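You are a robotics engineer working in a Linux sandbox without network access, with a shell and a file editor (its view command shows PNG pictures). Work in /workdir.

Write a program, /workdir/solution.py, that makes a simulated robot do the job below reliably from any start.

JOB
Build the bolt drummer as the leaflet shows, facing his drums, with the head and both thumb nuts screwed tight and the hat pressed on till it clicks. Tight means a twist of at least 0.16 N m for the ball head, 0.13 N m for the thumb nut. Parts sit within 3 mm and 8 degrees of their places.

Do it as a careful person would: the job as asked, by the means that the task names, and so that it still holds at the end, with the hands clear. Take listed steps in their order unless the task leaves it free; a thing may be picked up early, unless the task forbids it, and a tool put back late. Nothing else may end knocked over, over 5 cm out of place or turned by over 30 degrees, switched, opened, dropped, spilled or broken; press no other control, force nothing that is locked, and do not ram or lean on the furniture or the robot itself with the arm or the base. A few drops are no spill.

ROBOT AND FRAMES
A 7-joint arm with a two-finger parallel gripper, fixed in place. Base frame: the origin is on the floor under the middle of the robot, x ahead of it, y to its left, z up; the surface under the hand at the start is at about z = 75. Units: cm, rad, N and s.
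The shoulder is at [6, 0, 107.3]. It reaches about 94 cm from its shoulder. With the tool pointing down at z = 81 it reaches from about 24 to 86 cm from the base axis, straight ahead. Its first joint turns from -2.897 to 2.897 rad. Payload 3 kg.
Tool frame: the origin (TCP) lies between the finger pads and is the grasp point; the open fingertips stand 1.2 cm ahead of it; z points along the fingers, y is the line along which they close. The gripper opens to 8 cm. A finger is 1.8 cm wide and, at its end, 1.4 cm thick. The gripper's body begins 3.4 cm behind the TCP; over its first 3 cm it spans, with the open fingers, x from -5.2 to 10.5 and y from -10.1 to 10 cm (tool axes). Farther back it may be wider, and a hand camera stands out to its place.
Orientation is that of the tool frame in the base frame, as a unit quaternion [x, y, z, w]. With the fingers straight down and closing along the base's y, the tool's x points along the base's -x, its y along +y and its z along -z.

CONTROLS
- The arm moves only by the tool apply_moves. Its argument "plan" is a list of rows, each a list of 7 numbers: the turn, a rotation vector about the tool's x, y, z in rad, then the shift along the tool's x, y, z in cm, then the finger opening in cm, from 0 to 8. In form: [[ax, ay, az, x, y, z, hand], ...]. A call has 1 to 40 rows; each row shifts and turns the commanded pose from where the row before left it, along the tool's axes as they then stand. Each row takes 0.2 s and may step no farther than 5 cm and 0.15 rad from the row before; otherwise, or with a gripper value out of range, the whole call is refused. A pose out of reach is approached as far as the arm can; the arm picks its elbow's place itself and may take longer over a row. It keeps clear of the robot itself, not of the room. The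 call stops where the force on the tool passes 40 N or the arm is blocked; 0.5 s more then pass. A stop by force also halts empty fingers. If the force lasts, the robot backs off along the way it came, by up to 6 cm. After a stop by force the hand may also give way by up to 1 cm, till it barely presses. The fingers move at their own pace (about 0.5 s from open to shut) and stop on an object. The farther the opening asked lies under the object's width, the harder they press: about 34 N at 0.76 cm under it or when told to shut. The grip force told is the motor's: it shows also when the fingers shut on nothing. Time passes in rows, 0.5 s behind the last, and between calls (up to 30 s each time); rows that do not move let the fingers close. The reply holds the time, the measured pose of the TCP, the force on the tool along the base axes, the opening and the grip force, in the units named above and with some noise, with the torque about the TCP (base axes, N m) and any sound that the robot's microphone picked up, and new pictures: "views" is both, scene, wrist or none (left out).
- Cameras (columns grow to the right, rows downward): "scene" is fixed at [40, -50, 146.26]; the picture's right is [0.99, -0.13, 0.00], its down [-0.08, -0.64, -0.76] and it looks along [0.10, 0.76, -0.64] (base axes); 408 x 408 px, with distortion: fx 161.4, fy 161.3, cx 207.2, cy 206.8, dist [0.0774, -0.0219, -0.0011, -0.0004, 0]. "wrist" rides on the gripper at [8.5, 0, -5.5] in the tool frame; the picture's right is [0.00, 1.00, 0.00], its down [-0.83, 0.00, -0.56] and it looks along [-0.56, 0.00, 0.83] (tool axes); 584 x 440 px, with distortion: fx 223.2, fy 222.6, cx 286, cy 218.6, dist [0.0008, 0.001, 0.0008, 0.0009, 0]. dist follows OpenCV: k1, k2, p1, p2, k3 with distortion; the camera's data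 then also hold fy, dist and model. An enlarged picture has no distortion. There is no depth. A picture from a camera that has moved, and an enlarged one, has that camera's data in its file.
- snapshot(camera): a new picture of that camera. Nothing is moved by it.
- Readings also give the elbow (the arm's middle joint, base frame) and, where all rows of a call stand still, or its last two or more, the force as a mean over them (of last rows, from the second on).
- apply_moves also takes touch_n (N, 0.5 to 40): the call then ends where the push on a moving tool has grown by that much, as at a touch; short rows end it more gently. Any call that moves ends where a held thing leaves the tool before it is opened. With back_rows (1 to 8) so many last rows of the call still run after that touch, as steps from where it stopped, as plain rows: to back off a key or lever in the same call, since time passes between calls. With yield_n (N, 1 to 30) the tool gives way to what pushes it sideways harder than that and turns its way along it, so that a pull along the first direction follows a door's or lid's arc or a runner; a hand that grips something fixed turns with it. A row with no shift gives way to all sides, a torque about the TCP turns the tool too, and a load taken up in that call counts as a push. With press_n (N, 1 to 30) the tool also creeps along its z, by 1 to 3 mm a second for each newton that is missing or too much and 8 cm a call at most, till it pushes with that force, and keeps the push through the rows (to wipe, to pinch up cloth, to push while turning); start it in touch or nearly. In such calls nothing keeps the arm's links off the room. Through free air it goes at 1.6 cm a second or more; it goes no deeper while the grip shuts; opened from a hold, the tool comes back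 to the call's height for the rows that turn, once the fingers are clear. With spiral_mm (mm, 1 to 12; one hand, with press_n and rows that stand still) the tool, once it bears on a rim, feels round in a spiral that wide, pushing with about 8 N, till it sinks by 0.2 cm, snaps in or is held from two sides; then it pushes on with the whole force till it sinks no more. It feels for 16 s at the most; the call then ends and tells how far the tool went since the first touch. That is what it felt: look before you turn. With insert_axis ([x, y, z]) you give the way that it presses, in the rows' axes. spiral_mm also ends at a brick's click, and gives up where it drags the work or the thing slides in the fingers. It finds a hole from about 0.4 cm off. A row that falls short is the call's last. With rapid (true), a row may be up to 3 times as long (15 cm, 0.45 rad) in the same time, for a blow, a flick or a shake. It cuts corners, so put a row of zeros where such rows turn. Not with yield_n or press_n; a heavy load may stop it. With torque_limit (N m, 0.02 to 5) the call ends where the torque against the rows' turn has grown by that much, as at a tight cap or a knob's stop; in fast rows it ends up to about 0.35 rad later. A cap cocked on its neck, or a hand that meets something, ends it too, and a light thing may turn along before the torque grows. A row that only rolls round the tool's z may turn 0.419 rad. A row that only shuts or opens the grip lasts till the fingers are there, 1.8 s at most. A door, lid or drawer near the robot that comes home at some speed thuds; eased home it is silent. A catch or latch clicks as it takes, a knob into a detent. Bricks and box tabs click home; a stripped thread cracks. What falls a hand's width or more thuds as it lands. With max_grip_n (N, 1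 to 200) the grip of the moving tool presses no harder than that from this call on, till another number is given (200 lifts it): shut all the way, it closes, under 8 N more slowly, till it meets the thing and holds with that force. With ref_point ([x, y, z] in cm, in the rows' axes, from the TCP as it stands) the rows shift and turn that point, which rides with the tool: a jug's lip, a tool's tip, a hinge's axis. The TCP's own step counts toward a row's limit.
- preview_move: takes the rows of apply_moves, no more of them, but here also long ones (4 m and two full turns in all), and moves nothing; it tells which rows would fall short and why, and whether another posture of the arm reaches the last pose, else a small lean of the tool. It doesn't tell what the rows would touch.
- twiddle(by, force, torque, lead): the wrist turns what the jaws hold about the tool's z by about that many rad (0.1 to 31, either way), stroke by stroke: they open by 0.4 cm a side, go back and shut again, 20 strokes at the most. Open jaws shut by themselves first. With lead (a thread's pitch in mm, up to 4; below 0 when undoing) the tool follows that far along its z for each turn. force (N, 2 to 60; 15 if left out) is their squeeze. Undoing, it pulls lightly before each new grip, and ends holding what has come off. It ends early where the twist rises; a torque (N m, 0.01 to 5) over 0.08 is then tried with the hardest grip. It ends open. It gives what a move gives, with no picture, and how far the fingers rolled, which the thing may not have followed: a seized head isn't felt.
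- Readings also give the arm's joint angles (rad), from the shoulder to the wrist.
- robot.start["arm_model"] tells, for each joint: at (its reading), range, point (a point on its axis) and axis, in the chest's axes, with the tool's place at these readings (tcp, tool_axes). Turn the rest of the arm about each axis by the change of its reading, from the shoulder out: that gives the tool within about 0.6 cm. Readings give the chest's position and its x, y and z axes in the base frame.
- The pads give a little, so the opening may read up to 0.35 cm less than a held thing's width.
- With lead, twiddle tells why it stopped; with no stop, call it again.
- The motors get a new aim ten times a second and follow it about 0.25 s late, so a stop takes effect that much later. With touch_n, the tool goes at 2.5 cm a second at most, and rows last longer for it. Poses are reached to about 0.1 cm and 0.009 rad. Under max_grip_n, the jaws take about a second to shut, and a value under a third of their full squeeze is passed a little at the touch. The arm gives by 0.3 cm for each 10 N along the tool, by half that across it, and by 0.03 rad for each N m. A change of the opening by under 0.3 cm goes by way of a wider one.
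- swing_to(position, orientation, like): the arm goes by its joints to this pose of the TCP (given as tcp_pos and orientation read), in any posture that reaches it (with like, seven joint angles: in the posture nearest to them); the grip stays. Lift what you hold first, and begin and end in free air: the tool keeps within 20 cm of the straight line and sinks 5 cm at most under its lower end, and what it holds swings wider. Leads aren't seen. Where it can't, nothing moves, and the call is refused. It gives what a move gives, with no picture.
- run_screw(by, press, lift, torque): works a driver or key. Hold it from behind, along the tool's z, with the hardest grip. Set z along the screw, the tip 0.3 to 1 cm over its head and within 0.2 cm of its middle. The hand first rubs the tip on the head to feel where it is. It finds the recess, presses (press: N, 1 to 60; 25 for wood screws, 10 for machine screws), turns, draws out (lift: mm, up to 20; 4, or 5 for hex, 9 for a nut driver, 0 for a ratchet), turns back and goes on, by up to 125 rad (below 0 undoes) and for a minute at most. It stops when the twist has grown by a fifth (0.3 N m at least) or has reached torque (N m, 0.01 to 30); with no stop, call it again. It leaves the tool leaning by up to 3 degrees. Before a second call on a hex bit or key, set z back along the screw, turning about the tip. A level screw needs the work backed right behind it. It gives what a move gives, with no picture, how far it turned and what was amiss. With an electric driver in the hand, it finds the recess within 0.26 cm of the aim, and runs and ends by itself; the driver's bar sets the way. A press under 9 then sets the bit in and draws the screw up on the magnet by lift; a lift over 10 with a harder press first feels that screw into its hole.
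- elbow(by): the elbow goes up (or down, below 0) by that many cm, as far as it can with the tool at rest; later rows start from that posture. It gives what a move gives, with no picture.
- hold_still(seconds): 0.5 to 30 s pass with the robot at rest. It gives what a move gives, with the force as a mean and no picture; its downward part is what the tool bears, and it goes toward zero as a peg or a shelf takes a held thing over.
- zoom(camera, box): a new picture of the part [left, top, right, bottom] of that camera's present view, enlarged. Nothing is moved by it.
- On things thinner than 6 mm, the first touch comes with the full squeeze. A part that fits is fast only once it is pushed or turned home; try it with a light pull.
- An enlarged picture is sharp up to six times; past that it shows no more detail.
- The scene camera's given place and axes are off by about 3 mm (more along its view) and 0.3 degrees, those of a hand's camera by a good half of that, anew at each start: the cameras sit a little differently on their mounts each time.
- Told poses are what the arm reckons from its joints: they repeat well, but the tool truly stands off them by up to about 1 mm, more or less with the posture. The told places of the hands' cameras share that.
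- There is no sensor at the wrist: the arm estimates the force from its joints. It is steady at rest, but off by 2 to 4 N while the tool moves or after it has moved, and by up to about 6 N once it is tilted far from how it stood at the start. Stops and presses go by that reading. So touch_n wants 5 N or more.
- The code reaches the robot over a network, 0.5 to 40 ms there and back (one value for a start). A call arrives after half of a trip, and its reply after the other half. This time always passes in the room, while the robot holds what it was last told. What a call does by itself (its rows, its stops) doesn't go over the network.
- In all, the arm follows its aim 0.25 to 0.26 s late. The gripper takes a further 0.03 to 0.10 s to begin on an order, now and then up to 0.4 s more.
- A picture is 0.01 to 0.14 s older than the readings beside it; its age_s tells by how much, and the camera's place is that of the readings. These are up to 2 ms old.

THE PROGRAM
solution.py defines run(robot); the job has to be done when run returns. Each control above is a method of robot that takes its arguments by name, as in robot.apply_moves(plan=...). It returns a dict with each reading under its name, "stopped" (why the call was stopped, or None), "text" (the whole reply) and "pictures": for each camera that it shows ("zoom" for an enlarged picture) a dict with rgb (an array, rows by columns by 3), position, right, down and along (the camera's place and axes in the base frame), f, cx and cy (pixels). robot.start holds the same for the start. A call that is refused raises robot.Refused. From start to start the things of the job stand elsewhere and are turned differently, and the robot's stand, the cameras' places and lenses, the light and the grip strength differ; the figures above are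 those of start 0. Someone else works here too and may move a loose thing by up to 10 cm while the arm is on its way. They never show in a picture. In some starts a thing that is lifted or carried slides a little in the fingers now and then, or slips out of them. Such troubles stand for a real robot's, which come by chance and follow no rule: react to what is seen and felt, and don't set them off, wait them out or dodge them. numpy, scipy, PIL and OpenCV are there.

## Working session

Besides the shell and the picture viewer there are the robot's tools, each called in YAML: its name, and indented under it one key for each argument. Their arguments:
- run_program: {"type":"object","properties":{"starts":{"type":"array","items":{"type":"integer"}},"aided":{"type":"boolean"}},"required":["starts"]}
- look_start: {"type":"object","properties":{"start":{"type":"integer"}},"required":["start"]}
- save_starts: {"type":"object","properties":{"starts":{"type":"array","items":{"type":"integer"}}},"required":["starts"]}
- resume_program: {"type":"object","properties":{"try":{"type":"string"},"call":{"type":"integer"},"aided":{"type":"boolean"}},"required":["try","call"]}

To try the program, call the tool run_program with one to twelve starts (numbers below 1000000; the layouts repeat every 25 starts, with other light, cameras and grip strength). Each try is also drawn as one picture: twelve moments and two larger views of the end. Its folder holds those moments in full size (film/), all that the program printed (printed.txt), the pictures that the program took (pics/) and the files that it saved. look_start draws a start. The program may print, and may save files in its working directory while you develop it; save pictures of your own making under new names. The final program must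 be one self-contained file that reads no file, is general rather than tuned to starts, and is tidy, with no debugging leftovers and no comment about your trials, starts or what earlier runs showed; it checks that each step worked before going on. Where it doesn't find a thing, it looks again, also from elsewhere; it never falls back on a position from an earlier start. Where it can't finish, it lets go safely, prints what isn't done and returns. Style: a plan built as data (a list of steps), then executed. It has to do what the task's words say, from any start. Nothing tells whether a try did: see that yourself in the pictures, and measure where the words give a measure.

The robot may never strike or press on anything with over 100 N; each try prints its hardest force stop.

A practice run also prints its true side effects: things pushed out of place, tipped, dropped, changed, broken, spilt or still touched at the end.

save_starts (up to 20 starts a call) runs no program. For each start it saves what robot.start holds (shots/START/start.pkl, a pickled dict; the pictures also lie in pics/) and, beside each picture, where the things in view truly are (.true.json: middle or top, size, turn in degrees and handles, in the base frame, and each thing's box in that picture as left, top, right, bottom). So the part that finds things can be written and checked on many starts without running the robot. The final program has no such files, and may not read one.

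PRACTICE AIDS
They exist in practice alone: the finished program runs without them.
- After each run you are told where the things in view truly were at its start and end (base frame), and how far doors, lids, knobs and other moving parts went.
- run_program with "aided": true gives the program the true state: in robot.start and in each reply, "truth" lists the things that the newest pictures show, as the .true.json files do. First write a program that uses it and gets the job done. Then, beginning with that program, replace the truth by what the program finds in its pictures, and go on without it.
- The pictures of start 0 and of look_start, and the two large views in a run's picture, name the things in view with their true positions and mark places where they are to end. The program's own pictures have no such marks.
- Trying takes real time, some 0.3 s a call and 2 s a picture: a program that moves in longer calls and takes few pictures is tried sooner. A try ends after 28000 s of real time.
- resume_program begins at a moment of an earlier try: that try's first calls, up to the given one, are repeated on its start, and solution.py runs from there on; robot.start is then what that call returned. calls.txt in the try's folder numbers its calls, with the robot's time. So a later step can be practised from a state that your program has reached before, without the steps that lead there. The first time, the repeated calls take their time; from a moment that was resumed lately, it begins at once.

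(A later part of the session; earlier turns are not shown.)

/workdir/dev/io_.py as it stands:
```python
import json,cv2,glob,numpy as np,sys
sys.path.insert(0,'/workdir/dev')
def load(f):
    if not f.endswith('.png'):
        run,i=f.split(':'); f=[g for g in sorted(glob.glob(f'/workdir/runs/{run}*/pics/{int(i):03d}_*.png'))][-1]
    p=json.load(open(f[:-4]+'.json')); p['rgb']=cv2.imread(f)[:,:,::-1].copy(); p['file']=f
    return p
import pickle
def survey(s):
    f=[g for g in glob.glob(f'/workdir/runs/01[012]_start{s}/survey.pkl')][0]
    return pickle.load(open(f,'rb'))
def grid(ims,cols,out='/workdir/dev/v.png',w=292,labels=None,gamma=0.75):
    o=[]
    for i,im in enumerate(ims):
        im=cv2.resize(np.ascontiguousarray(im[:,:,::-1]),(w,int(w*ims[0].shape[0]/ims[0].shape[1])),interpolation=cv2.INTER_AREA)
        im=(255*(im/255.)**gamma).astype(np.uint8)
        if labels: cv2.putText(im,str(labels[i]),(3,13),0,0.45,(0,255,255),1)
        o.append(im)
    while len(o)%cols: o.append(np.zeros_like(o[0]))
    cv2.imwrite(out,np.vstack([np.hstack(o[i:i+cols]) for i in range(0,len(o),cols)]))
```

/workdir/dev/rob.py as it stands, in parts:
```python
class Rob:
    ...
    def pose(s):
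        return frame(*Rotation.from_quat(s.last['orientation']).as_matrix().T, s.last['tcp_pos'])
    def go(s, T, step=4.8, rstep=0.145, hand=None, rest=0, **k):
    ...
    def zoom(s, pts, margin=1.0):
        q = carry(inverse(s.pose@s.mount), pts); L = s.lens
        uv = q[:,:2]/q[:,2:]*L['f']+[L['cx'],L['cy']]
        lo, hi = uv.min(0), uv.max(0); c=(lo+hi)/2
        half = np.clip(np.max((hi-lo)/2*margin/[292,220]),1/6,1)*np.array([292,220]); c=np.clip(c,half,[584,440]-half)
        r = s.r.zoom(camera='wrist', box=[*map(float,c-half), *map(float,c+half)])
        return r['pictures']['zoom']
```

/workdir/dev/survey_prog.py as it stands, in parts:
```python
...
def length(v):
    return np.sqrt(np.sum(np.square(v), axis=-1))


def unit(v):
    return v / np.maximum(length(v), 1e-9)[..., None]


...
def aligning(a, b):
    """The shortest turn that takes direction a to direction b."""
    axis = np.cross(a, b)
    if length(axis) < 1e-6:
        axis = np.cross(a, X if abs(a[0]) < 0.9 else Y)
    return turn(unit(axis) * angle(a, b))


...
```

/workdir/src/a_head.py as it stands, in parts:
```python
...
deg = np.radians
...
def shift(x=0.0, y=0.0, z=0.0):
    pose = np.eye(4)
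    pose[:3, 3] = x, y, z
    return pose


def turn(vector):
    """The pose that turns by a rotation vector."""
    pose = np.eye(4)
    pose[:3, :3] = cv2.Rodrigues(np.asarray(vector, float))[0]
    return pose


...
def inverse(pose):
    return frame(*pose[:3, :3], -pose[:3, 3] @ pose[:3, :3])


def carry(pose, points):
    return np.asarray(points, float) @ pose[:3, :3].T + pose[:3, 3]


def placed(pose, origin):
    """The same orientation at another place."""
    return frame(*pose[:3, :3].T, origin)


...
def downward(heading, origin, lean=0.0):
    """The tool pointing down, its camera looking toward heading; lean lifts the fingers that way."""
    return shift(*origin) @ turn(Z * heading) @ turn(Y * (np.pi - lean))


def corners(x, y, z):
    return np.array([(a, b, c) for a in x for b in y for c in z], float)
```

View /workdir/dev/v.png

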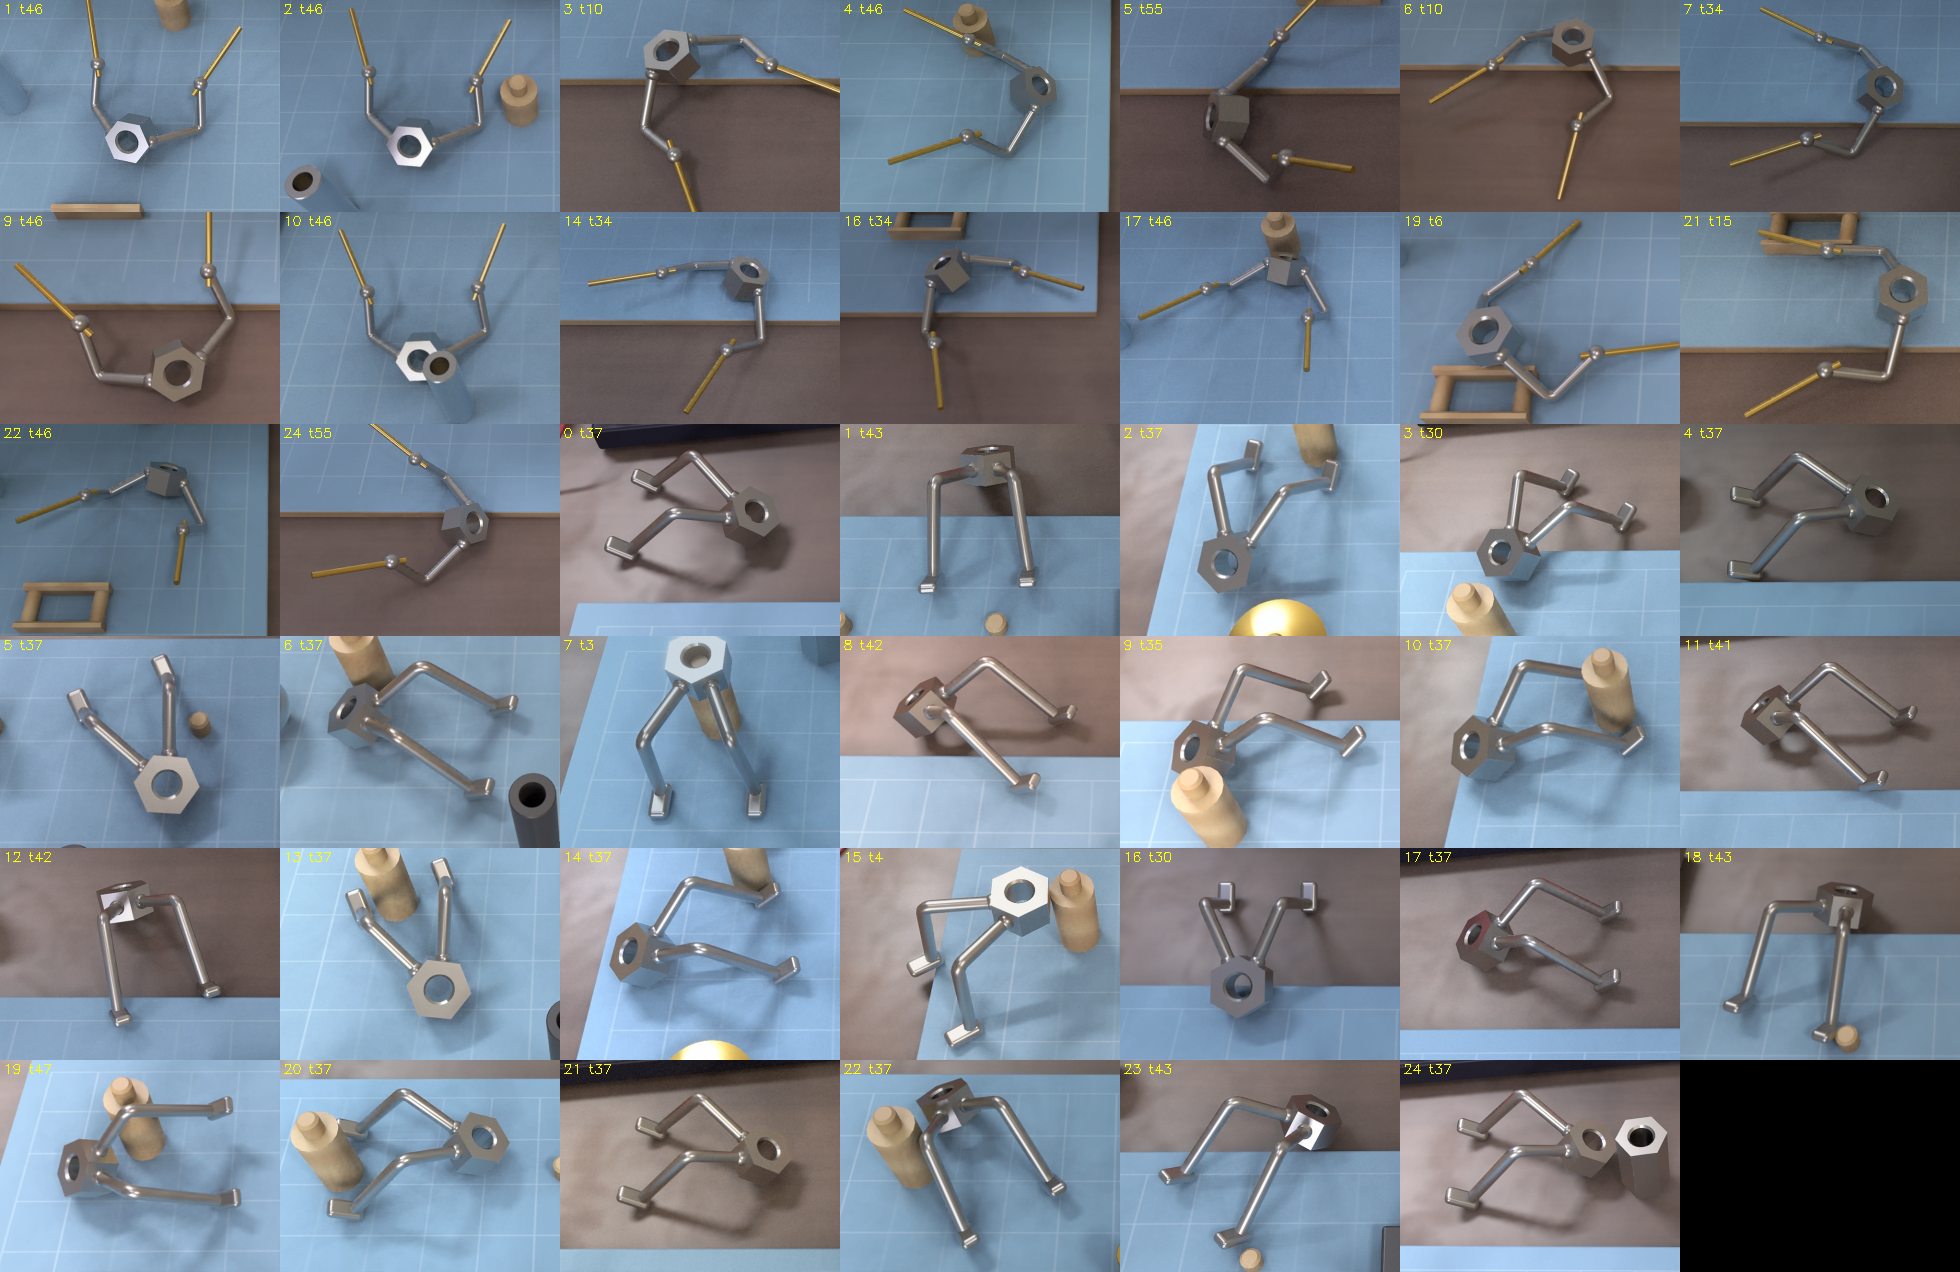

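View /workdir/dev/v2.png

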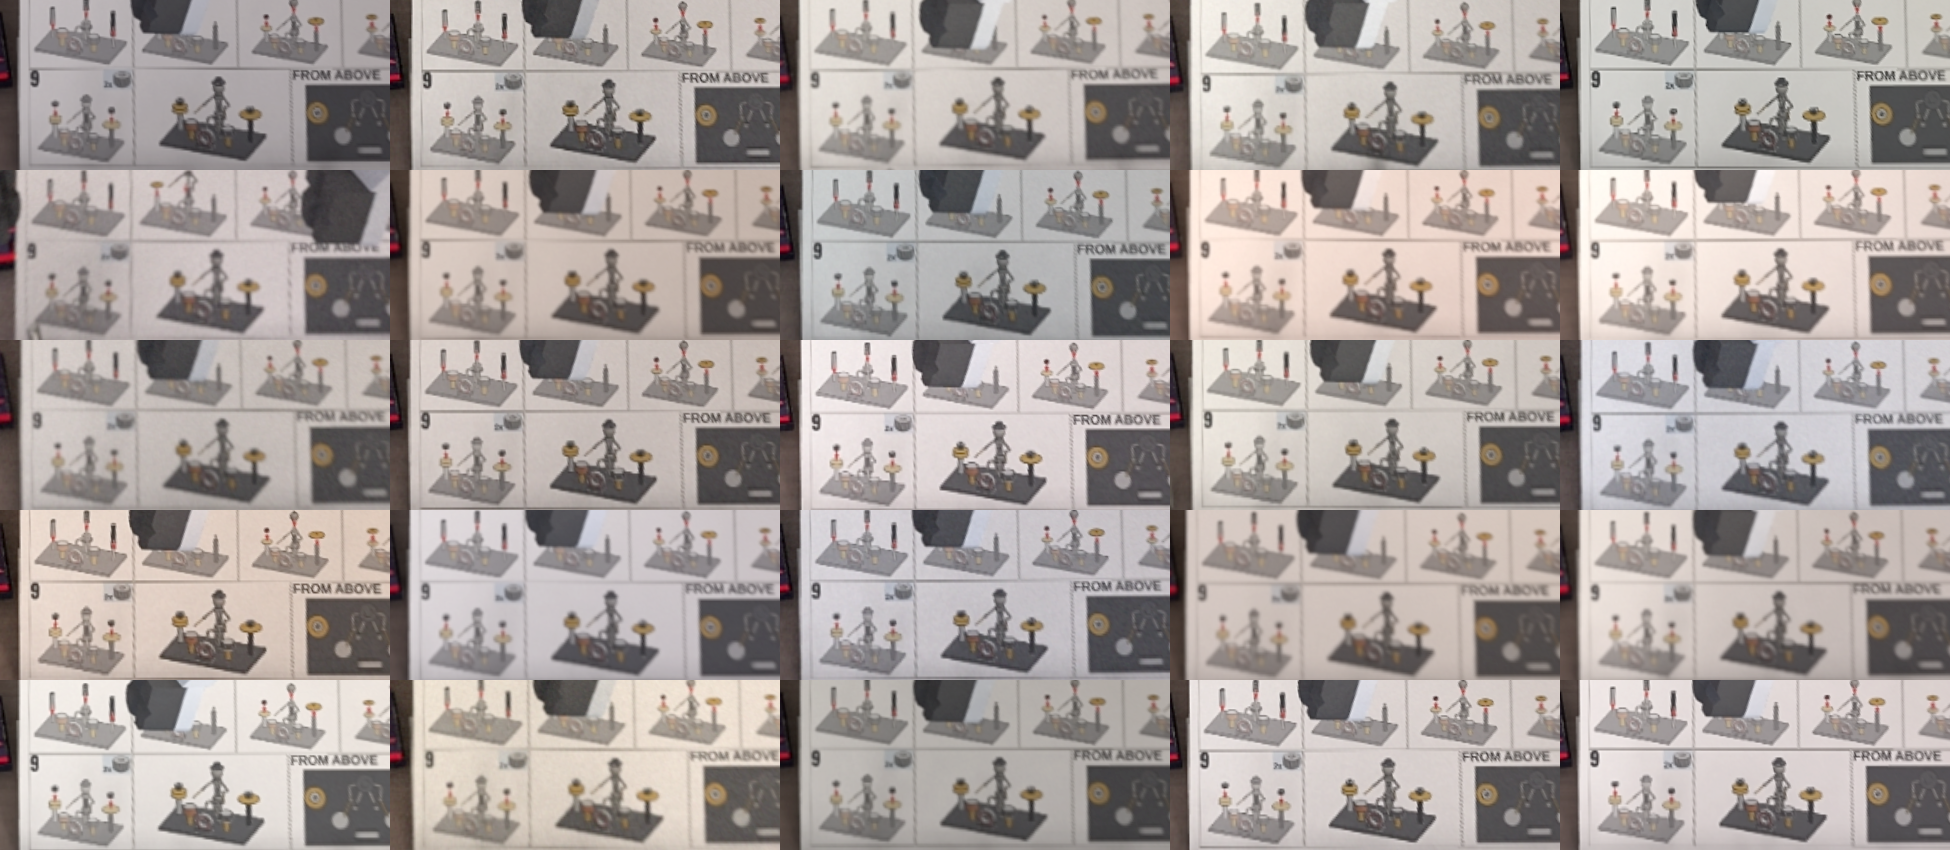

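```bash
cd /workdir
cat src/a_head.py dev/rob.py > solution.py; cat >> solution.py <<'EOF'
import pickle
def run(robot):
    a=Rob(robot); B=shift(49.14,25.1,0)@turn(Z*deg(-45)); h=deg(45)
    out=dict(B=B,mount=a.mount,pics=[])
    def keep(name,pts,m=1.0):
        out['pics'].append((name,a.zoom(pts,m),a.pose,a.last['grip_width'],a.last['joint angles']))
    a.go(downward(h,carry(B,[-14,-10,100])),rest=1)
    for w in (8,4,1.2):
        a.go(a.pose,hand=w,rest=3)
        for y in ((-w/2-.5,w/2+.5) if w>2 else (0,)): keep('finger',carry(a.pose,[[0.3,y,-0.2]]))
    a.go(downward(h,carry(B,[0,8,96])),hand=8)
    plinth=carry(B,corners((-9.5,9.5),(-1,11),(76,))); 
    for k in (-100,-50,0,50,100,150):
        for z in (91,):
            a.go(downward(h+deg(k),carry(B,[0,6,z])),rest=1)
            keep('plinth',np.vstack([plinth,carry(B,[[0,8.5,86.6]])]))
            keep('tip',carry(B,[[0,8.5,86]]))
    a.go(downward(h,carry(B,[0,5,96])))
    for T in (downward(h,carry(B,[0,-2,92]),0.5),downward(h,carry(B,[0,8,94]),-0.5),downward(h,carry(B,[3,3,95]))@turn(X*.45),downward(h,carry(B,[-3,3,95]))@turn(-X*.45)):
        a.go(T,rest=1); keep('plinth',np.vstack([plinth,carry(B,[[0,8.5,86.6]])])); keep('tip',carry(B,[[0,8.5,86]]))
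    for name,P in (('left',[-7.3,6.5,83]),('right',[7.3,6.5,84]),('lpin',[-3.8,3.3,79.3]),('rpin',[3.8,3.3,79.3]),('cradle',[0,1,77])):
        for d in ((0,7),(0,-3),(6,2)):
            a.go(downward(h,carry(B,[P[0]+d[0],P[1]+d[1],89.5])),rest=1); keep(name,carry(B,[P]))
    parts={'long nut':[41.9,57.1,76.5],'head':[55.8,44.3,76.5],'leg':[48.4,46.1,76.2],'tall':[35.7,42.1,81],'scym':[29.3,46.3,76.9],'lcym':[24.7,38.9,76.9],'six':[28.4,28.1,76.4],'felt':[38.9,25.5,76.8],'copper':[40.9,18.6,76.4],'brass':[31.1,17.9,76.2],
      'bearing':[35.6,11.4,77.0],'hat':[43.6,10.5,76.2],'thumb':[56.2,-1.1,76.1],'arm':[65.8,3.5,77.6],'steel':[61.2,8.1,78.5],'spring':[68.3,14.1,77.1],'washer':[66.8,21.6,76.9]}
    for name,P in parts.items():
        q=carry(inverse(B),P); s={'leg':3.3,'arm':4.6,'lcym':2.6,'bearing':2.4}.get(name,1.5)
        a.go(placed(a.pose,a.pose[:3,3]*[1,1,0]+Z*91))
        a.go(downward(h,carry(B,[q[0],min(q[1]+7,13),91])))
        low=91 if abs(q[0])<22 and q[1]>-12 else 85
        for k,d in ((0,7),(0,-6),(75,-3),(-75,-3)):
            p=q+d*np.array([-np.sin(deg(k)),np.cos(deg(k)),0]); p[1]=min(p[1],13)
            a.go(downward(h+deg(k),carry(B,[p[0],p[1],89 if low>90 else 86])),rest=1); keep(name,np.array(P)+corners((-s,s),(-s,s),(0,)),0.9)
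    pickle.dump(out,open('model.pkl','wb'))
EOF
```

```text
(no output)
```

run_program:
  starts: [1]

```text
start 1: the program ran to its end; ended at 272 s after 241 calls; force stops 0; side effects: none; picture: runs/013_start1/film.png
truly, at the start (base frame, cm): long nut middle [41.9, 57.1, 76.5], turned 117.0 degrees; leg nut middle [48.4, 46.1, 76.2], turned -41.0 degrees; coil spring middle [68.3, 14.1, 77.1], turned 100.0 degrees; arm nut middle [65.8, 3.5, 77.6], turned 123.0 degrees; steel sleeve middle [61.2, 8.1, 77.9], turned -45.0 degrees; small cymbal middle [29.3, 46.3, 76.9], turned -45.0 degrees; felt washer middle [38.9, 25.5, 76.8], turned -45.0 degrees; tall sleeve middle [35.7, 42.1, 78.9], turned -45.0 degrees; large cymbal middle [24.7, 38.9, 76.9], turned -45.0 degrees; brass sleeve middle [31.1, 17.9, 76.2], turned 49.0 degrees; brass sleeve middle [54.0, -5.4, 76.2], turned -165.0 degrees; copper drum middle [40.9, 18.6, 76.4], turned 76.0 degrees; six-sided drum middle [28.4, 28.1, 76.4], turned 0.0 degrees; ball bearing middle [35.6, 11.4, 77.0], turned -111.0 degrees; ball head middle [55.8, 44.3, 76.5], turned 19.0 degrees; steel hat middle [43.6, 10.5, 76.2], turned 50.0 degrees
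truly, at the end (base frame, cm): wide washer middle [66.8, 21.6, 76.9], turned -45.0 degrees; coil spring middle [68.3, 14.1, 77.1], turned 100.0 degrees; arm nut middle [65.8, 3.5, 77.6], turned 123.0 degrees; steel sleeve middle [61.2, 8.1, 77.9], turned -45.0 degrees; small cymbal middle [75.7, 12.7, 76.9], turned -45.0 degrees; tall sleeve middle [35.7, 42.1, 78.9], turned -45.0 degrees; large cymbal middle [24.7, 38.9, 76.9], turned -45.0 degrees; brass sleeve middle [54.0, -5.4, 76.2], turned -165.0 degrees; copper drum middle [40.9, 18.6, 76.4], turned 76.0 degrees; six-sided drum middle [28.4, 28.1, 76.4], turned 0.0 degrees; ball bearing middle [35.6, 11.4, 77.0], turned -111.0 degrees; thumb nut middle [56.2, -1.1, 76.1], turned 54.0 degrees; drummer leaflet middle [77.7, 32.3, 88.3], turned -45.0 degrees; steel plinth middle [52.7, 28.6, 81.1], turned -45.0 degrees; blue project board middle [49.1, 25.1, 77.3], turned -45.0 degrees; kitchen scale middle [94.8, 7.1, 75.9], turned -45.0 degrees
```

```bash
cd /workdir; cat > src/b_shapes.py <<'EOF'


# ---------------------------------------------------------------- solids
# Each solid tells the signed distance of points, its outline as seen from an eye
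# (points and tangents), and points that cover its skin.

def stroke(a, b, step):
    count = max(1, round(float(length(b - a)) / step))
    points = a + (np.arange(count)[:, None] + 0.5) / count * (b - a)
    return points, np.tile(unit(b - a), (count, 1))


def ring(centre, axis, radius, step):
    count = max(8, round(2 * np.pi * radius / step))
    u, v = aligning(Z, axis)[:3, :2].T
    a = np.arange(count)[:, None] * 2 * np.pi / count
    return centre + radius * (np.cos(a) * u + np.sin(a) * v), np.cos(a) * v - np.sin(a) * u


def joined(curves):
    return tuple(np.concatenate(c) for c in zip(*curves))


class Lathe:
    """A turned body; its profile of (r, z) runs outward, up and inward again."""

    def __init__(self, *profile, at=np.eye(4)):
        self.a = np.array(profile, float)
        self.b = np.roll(self.a, -1, 0)
        wall = (self.a[:, 0] > 0) | (self.b[:, 0] > 0)
        self.a, self.b, self.at, self.back = self.a[wall], self.b[wall], at, inverse(at)

    def distance(self, points):
        p = carry(self.back, points)
        r, z = np.hypot(p[..., 0], p[..., 1]), p[..., 2]
        nearest, inside = np.inf, False
        for (r0, z0), (dr, dz) in zip(self.a, self.b - self.a):
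            u, v = r - r0, z - z0
            t = np.clip((u * dr + v * dz) / (dr * dr + dz * dz), 0, 1)
            nearest = np.minimum(nearest, (u - t * dr) ** 2 + (v - t * dz) ** 2)
            if dz:
                inside = inside ^ (((v >= 0) != (v >= dz)) & (u < v * dr / dz))
        return np.where(inside, -1, 1) * np.sqrt(nearest)

    def outline(self, eye, step):
        x, y, height = carry(self.back, eye)
        curves = [ring(Z * z, Z, r, step) for r, z in self.a if r > 0]
        for (r0, z0), (r1, z1) in zip(self.a, self.b):
            if z1 - z0 > step / 2:
                cosine = (r0 + (r1 - r0) / (z1 - z0) * (height - z0)) / max(np.hypot(x, y), 1e-6)
                for side in (-1, 1) if abs(cosine) < 1 else ():
                    a = np.arctan2(y, x) + side * np.arccos(cosine)
                    out = np.array([np.cos(a), np.sin(a), 0])
                    curves.append(stroke(r0 * out + z0 * Z, r1 * out + z1 * Z, step))
        points, tangents = joined(curves)
        return carry(self.at, points), tangents @ self.at[:3, :3].T

    def skin(self, step):
        rings = [p for a, b in zip(self.a, self.b) for p in np.linspace(a, b, 1 + int(length(b - a) / step), False)]
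        return carry(self.at, np.concatenate([ring(Z * z, Z, r, step)[0] for r, z in rings]))


class Block:
    """The convex hull of some corners."""

    def __init__(self, points):
        hull = ConvexHull(points)
        self.planes = hull.equations[np.unique(hull.equations.round(6) + 0.0, axis=0, return_index=True)[1]]
        self.faces = hull.points[hull.simplices]
        self.edges = [hull.points[np.delete(hull.simplices[i], k)]
                      for i, others in enumerate(hull.neighbors) for k, j in enumerate(others)
                      if i < j and hull.equations[i, :3] @ hull.equations[j, :3] < 0.99]

    def distance(self, points):
        return (points @ self.planes[:, :3].T + self.planes[:, 3]).max(-1)

    def outline(self, eye, step):
        return joined([stroke(a, b, step) for a, b in self.edges])

    def skin(self, step):
        lines = [np.linspace(a, b, 2 + int(length(b - a) / step)) for a, b in self.edges]
        return np.concatenate(lines + [self.faces.mean(1)])


class Rod:
    """A rod with round ends; a ball where both ends are one."""

    def __init__(self, a, b, radius):
        self.a, self.b, self.radius = np.array(a, float), np.array(b, float), radius

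    def distance(self, points):
        d, p = self.b - self.a, points - self.a
        t = np.clip(p @ d / max(d @ d, 1e-9), 0, 1)
        return length(p - t[..., None] * d) - self.radius

    def outline(self, eye, step):
        curves, ball = [], length(self.b - self.a) < 1e-6
        for end in (self.a,) if ball else (self.a, self.b):
            sine = self.radius / length(eye - end)
            sight = unit(eye - end)
            curves.append(ring(end + sight * self.radius * sine, sight, self.radius * np.sqrt(1 - sine ** 2), step))
        for side in () if ball else (-1, 1):
            out = side * self.radius * unit(np.cross(self.b - self.a, eye - self.a))
            curves.append(stroke(self.a + out, self.b + out, step))
        return joined(curves)

    def skin(self, step):
        bands = np.linspace(-1.4, 1.4, 3 + int(3 * self.radius / step))
        ball = np.concatenate([ring(Z * self.radius * np.sin(a), Z, self.radius * np.cos(a), step)[0] for a in bands])
        spine = np.linspace(self.a, self.b, 1 + int(np.ceil(length(self.b - self.a) / step)))
        points = (spine[:, None] + ball).reshape(-1, 3)
        return points[self.distance(points) > -0.02]


class Shape:
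    """A union of solids, less a bore."""
    SIGHT_STEPS = np.concatenate([np.arange(0.04, 0.3, 0.05), np.arange(0.3, 2, 0.13), np.arange(2, 8, 0.22)])

    def __init__(self, *solids, bore=None):
        self.solids, self.bore = solids, bore

    def distance(self, points):
        d = np.min([s.distance(points) for s in self.solids], 0)
        return np.maximum(d, -self.bore.distance(points)) if self.bore else d

    @cached_property
    def skin(self):
        return np.concatenate([s.skin(0.25) for s in self.solids])

    @cached_property
    def centre(self):
        return (self.skin.min(0) + self.skin.max(0)) / 2

    @cached_property
    def radius(self):
        return float(length(self.skin - self.centre).max())

    def hides(self, points, eye, steps):
        """Which of the points lie behind this shape for that eye."""
        rays = points[:, None] + steps[:, None] * unit(eye - points)[:, None]
        return (self.distance(rays) < -0.006).any(1)

    def outline(self, eye, step):
        points, tangents = joined([s.outline(eye, step) for s in self.solids + ((self.bore,) if self.bore else ())])
        keep = (np.abs(self.distance(points)) < 0.004) & (length(np.cross(tangents, unit(eye - points))) > 0.2)
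        points, tangents = points[keep], tangents[keep]
        keep = ~self.hides(points, eye, self.SIGHT_STEPS[self.SIGHT_STEPS < 2 * self.radius])
        return points[keep], tangents[keep]


def box(x, y, z):
    return Block(corners(x, y, z))


def tube(inner, outer, height, bevel):
    return Lathe((inner, 0), (outer - bevel, 0), (outer, bevel), (outer, height - bevel),
                 (outer - bevel, height), (inner, height))


def hexagon(flats, height, phase=0.0):
    a = phase + np.arange(6) * np.pi / 3
    rim = flats / np.sqrt(3) * np.stack([np.cos(a), np.sin(a)], 1)
    return Block([(x, y, z) for x, y in rim for z in (0, height)])


def nut_bore(radius, height, bevel):
    wide = radius + bevel
    return Lathe((0, -0.1), (wide, -0.1), (wide, 0), (radius, bevel), (radius, height - bevel),
                 (wide, height), (wide, height + 0.1), (0, height + 0.1))


def both_sides(make):
    return [solid for side in (-1, 1) for solid in make(np.array([side, 1, 1]))]
EOF
python3 - <<'EOF'
import sys; sys.path.insert(0,'dev')
from io_ import *
d=pickle.load(open(glob.glob('runs/013*/model.pkl')[0],'rb'))
P=d['pics']; print(len(P))
sel=[i for i,p in enumerate(P) if i<5 or i in (9,10,17,18,19,20,25,26,27,29,31,32,35,37,38,39)]
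grid([P[i][1]['rgb'][::-1,::-1] for i in sel],6,w=330,labels=[f'{i} {P[i][0]}' for i in sel])
EOF
```

```text
108
```

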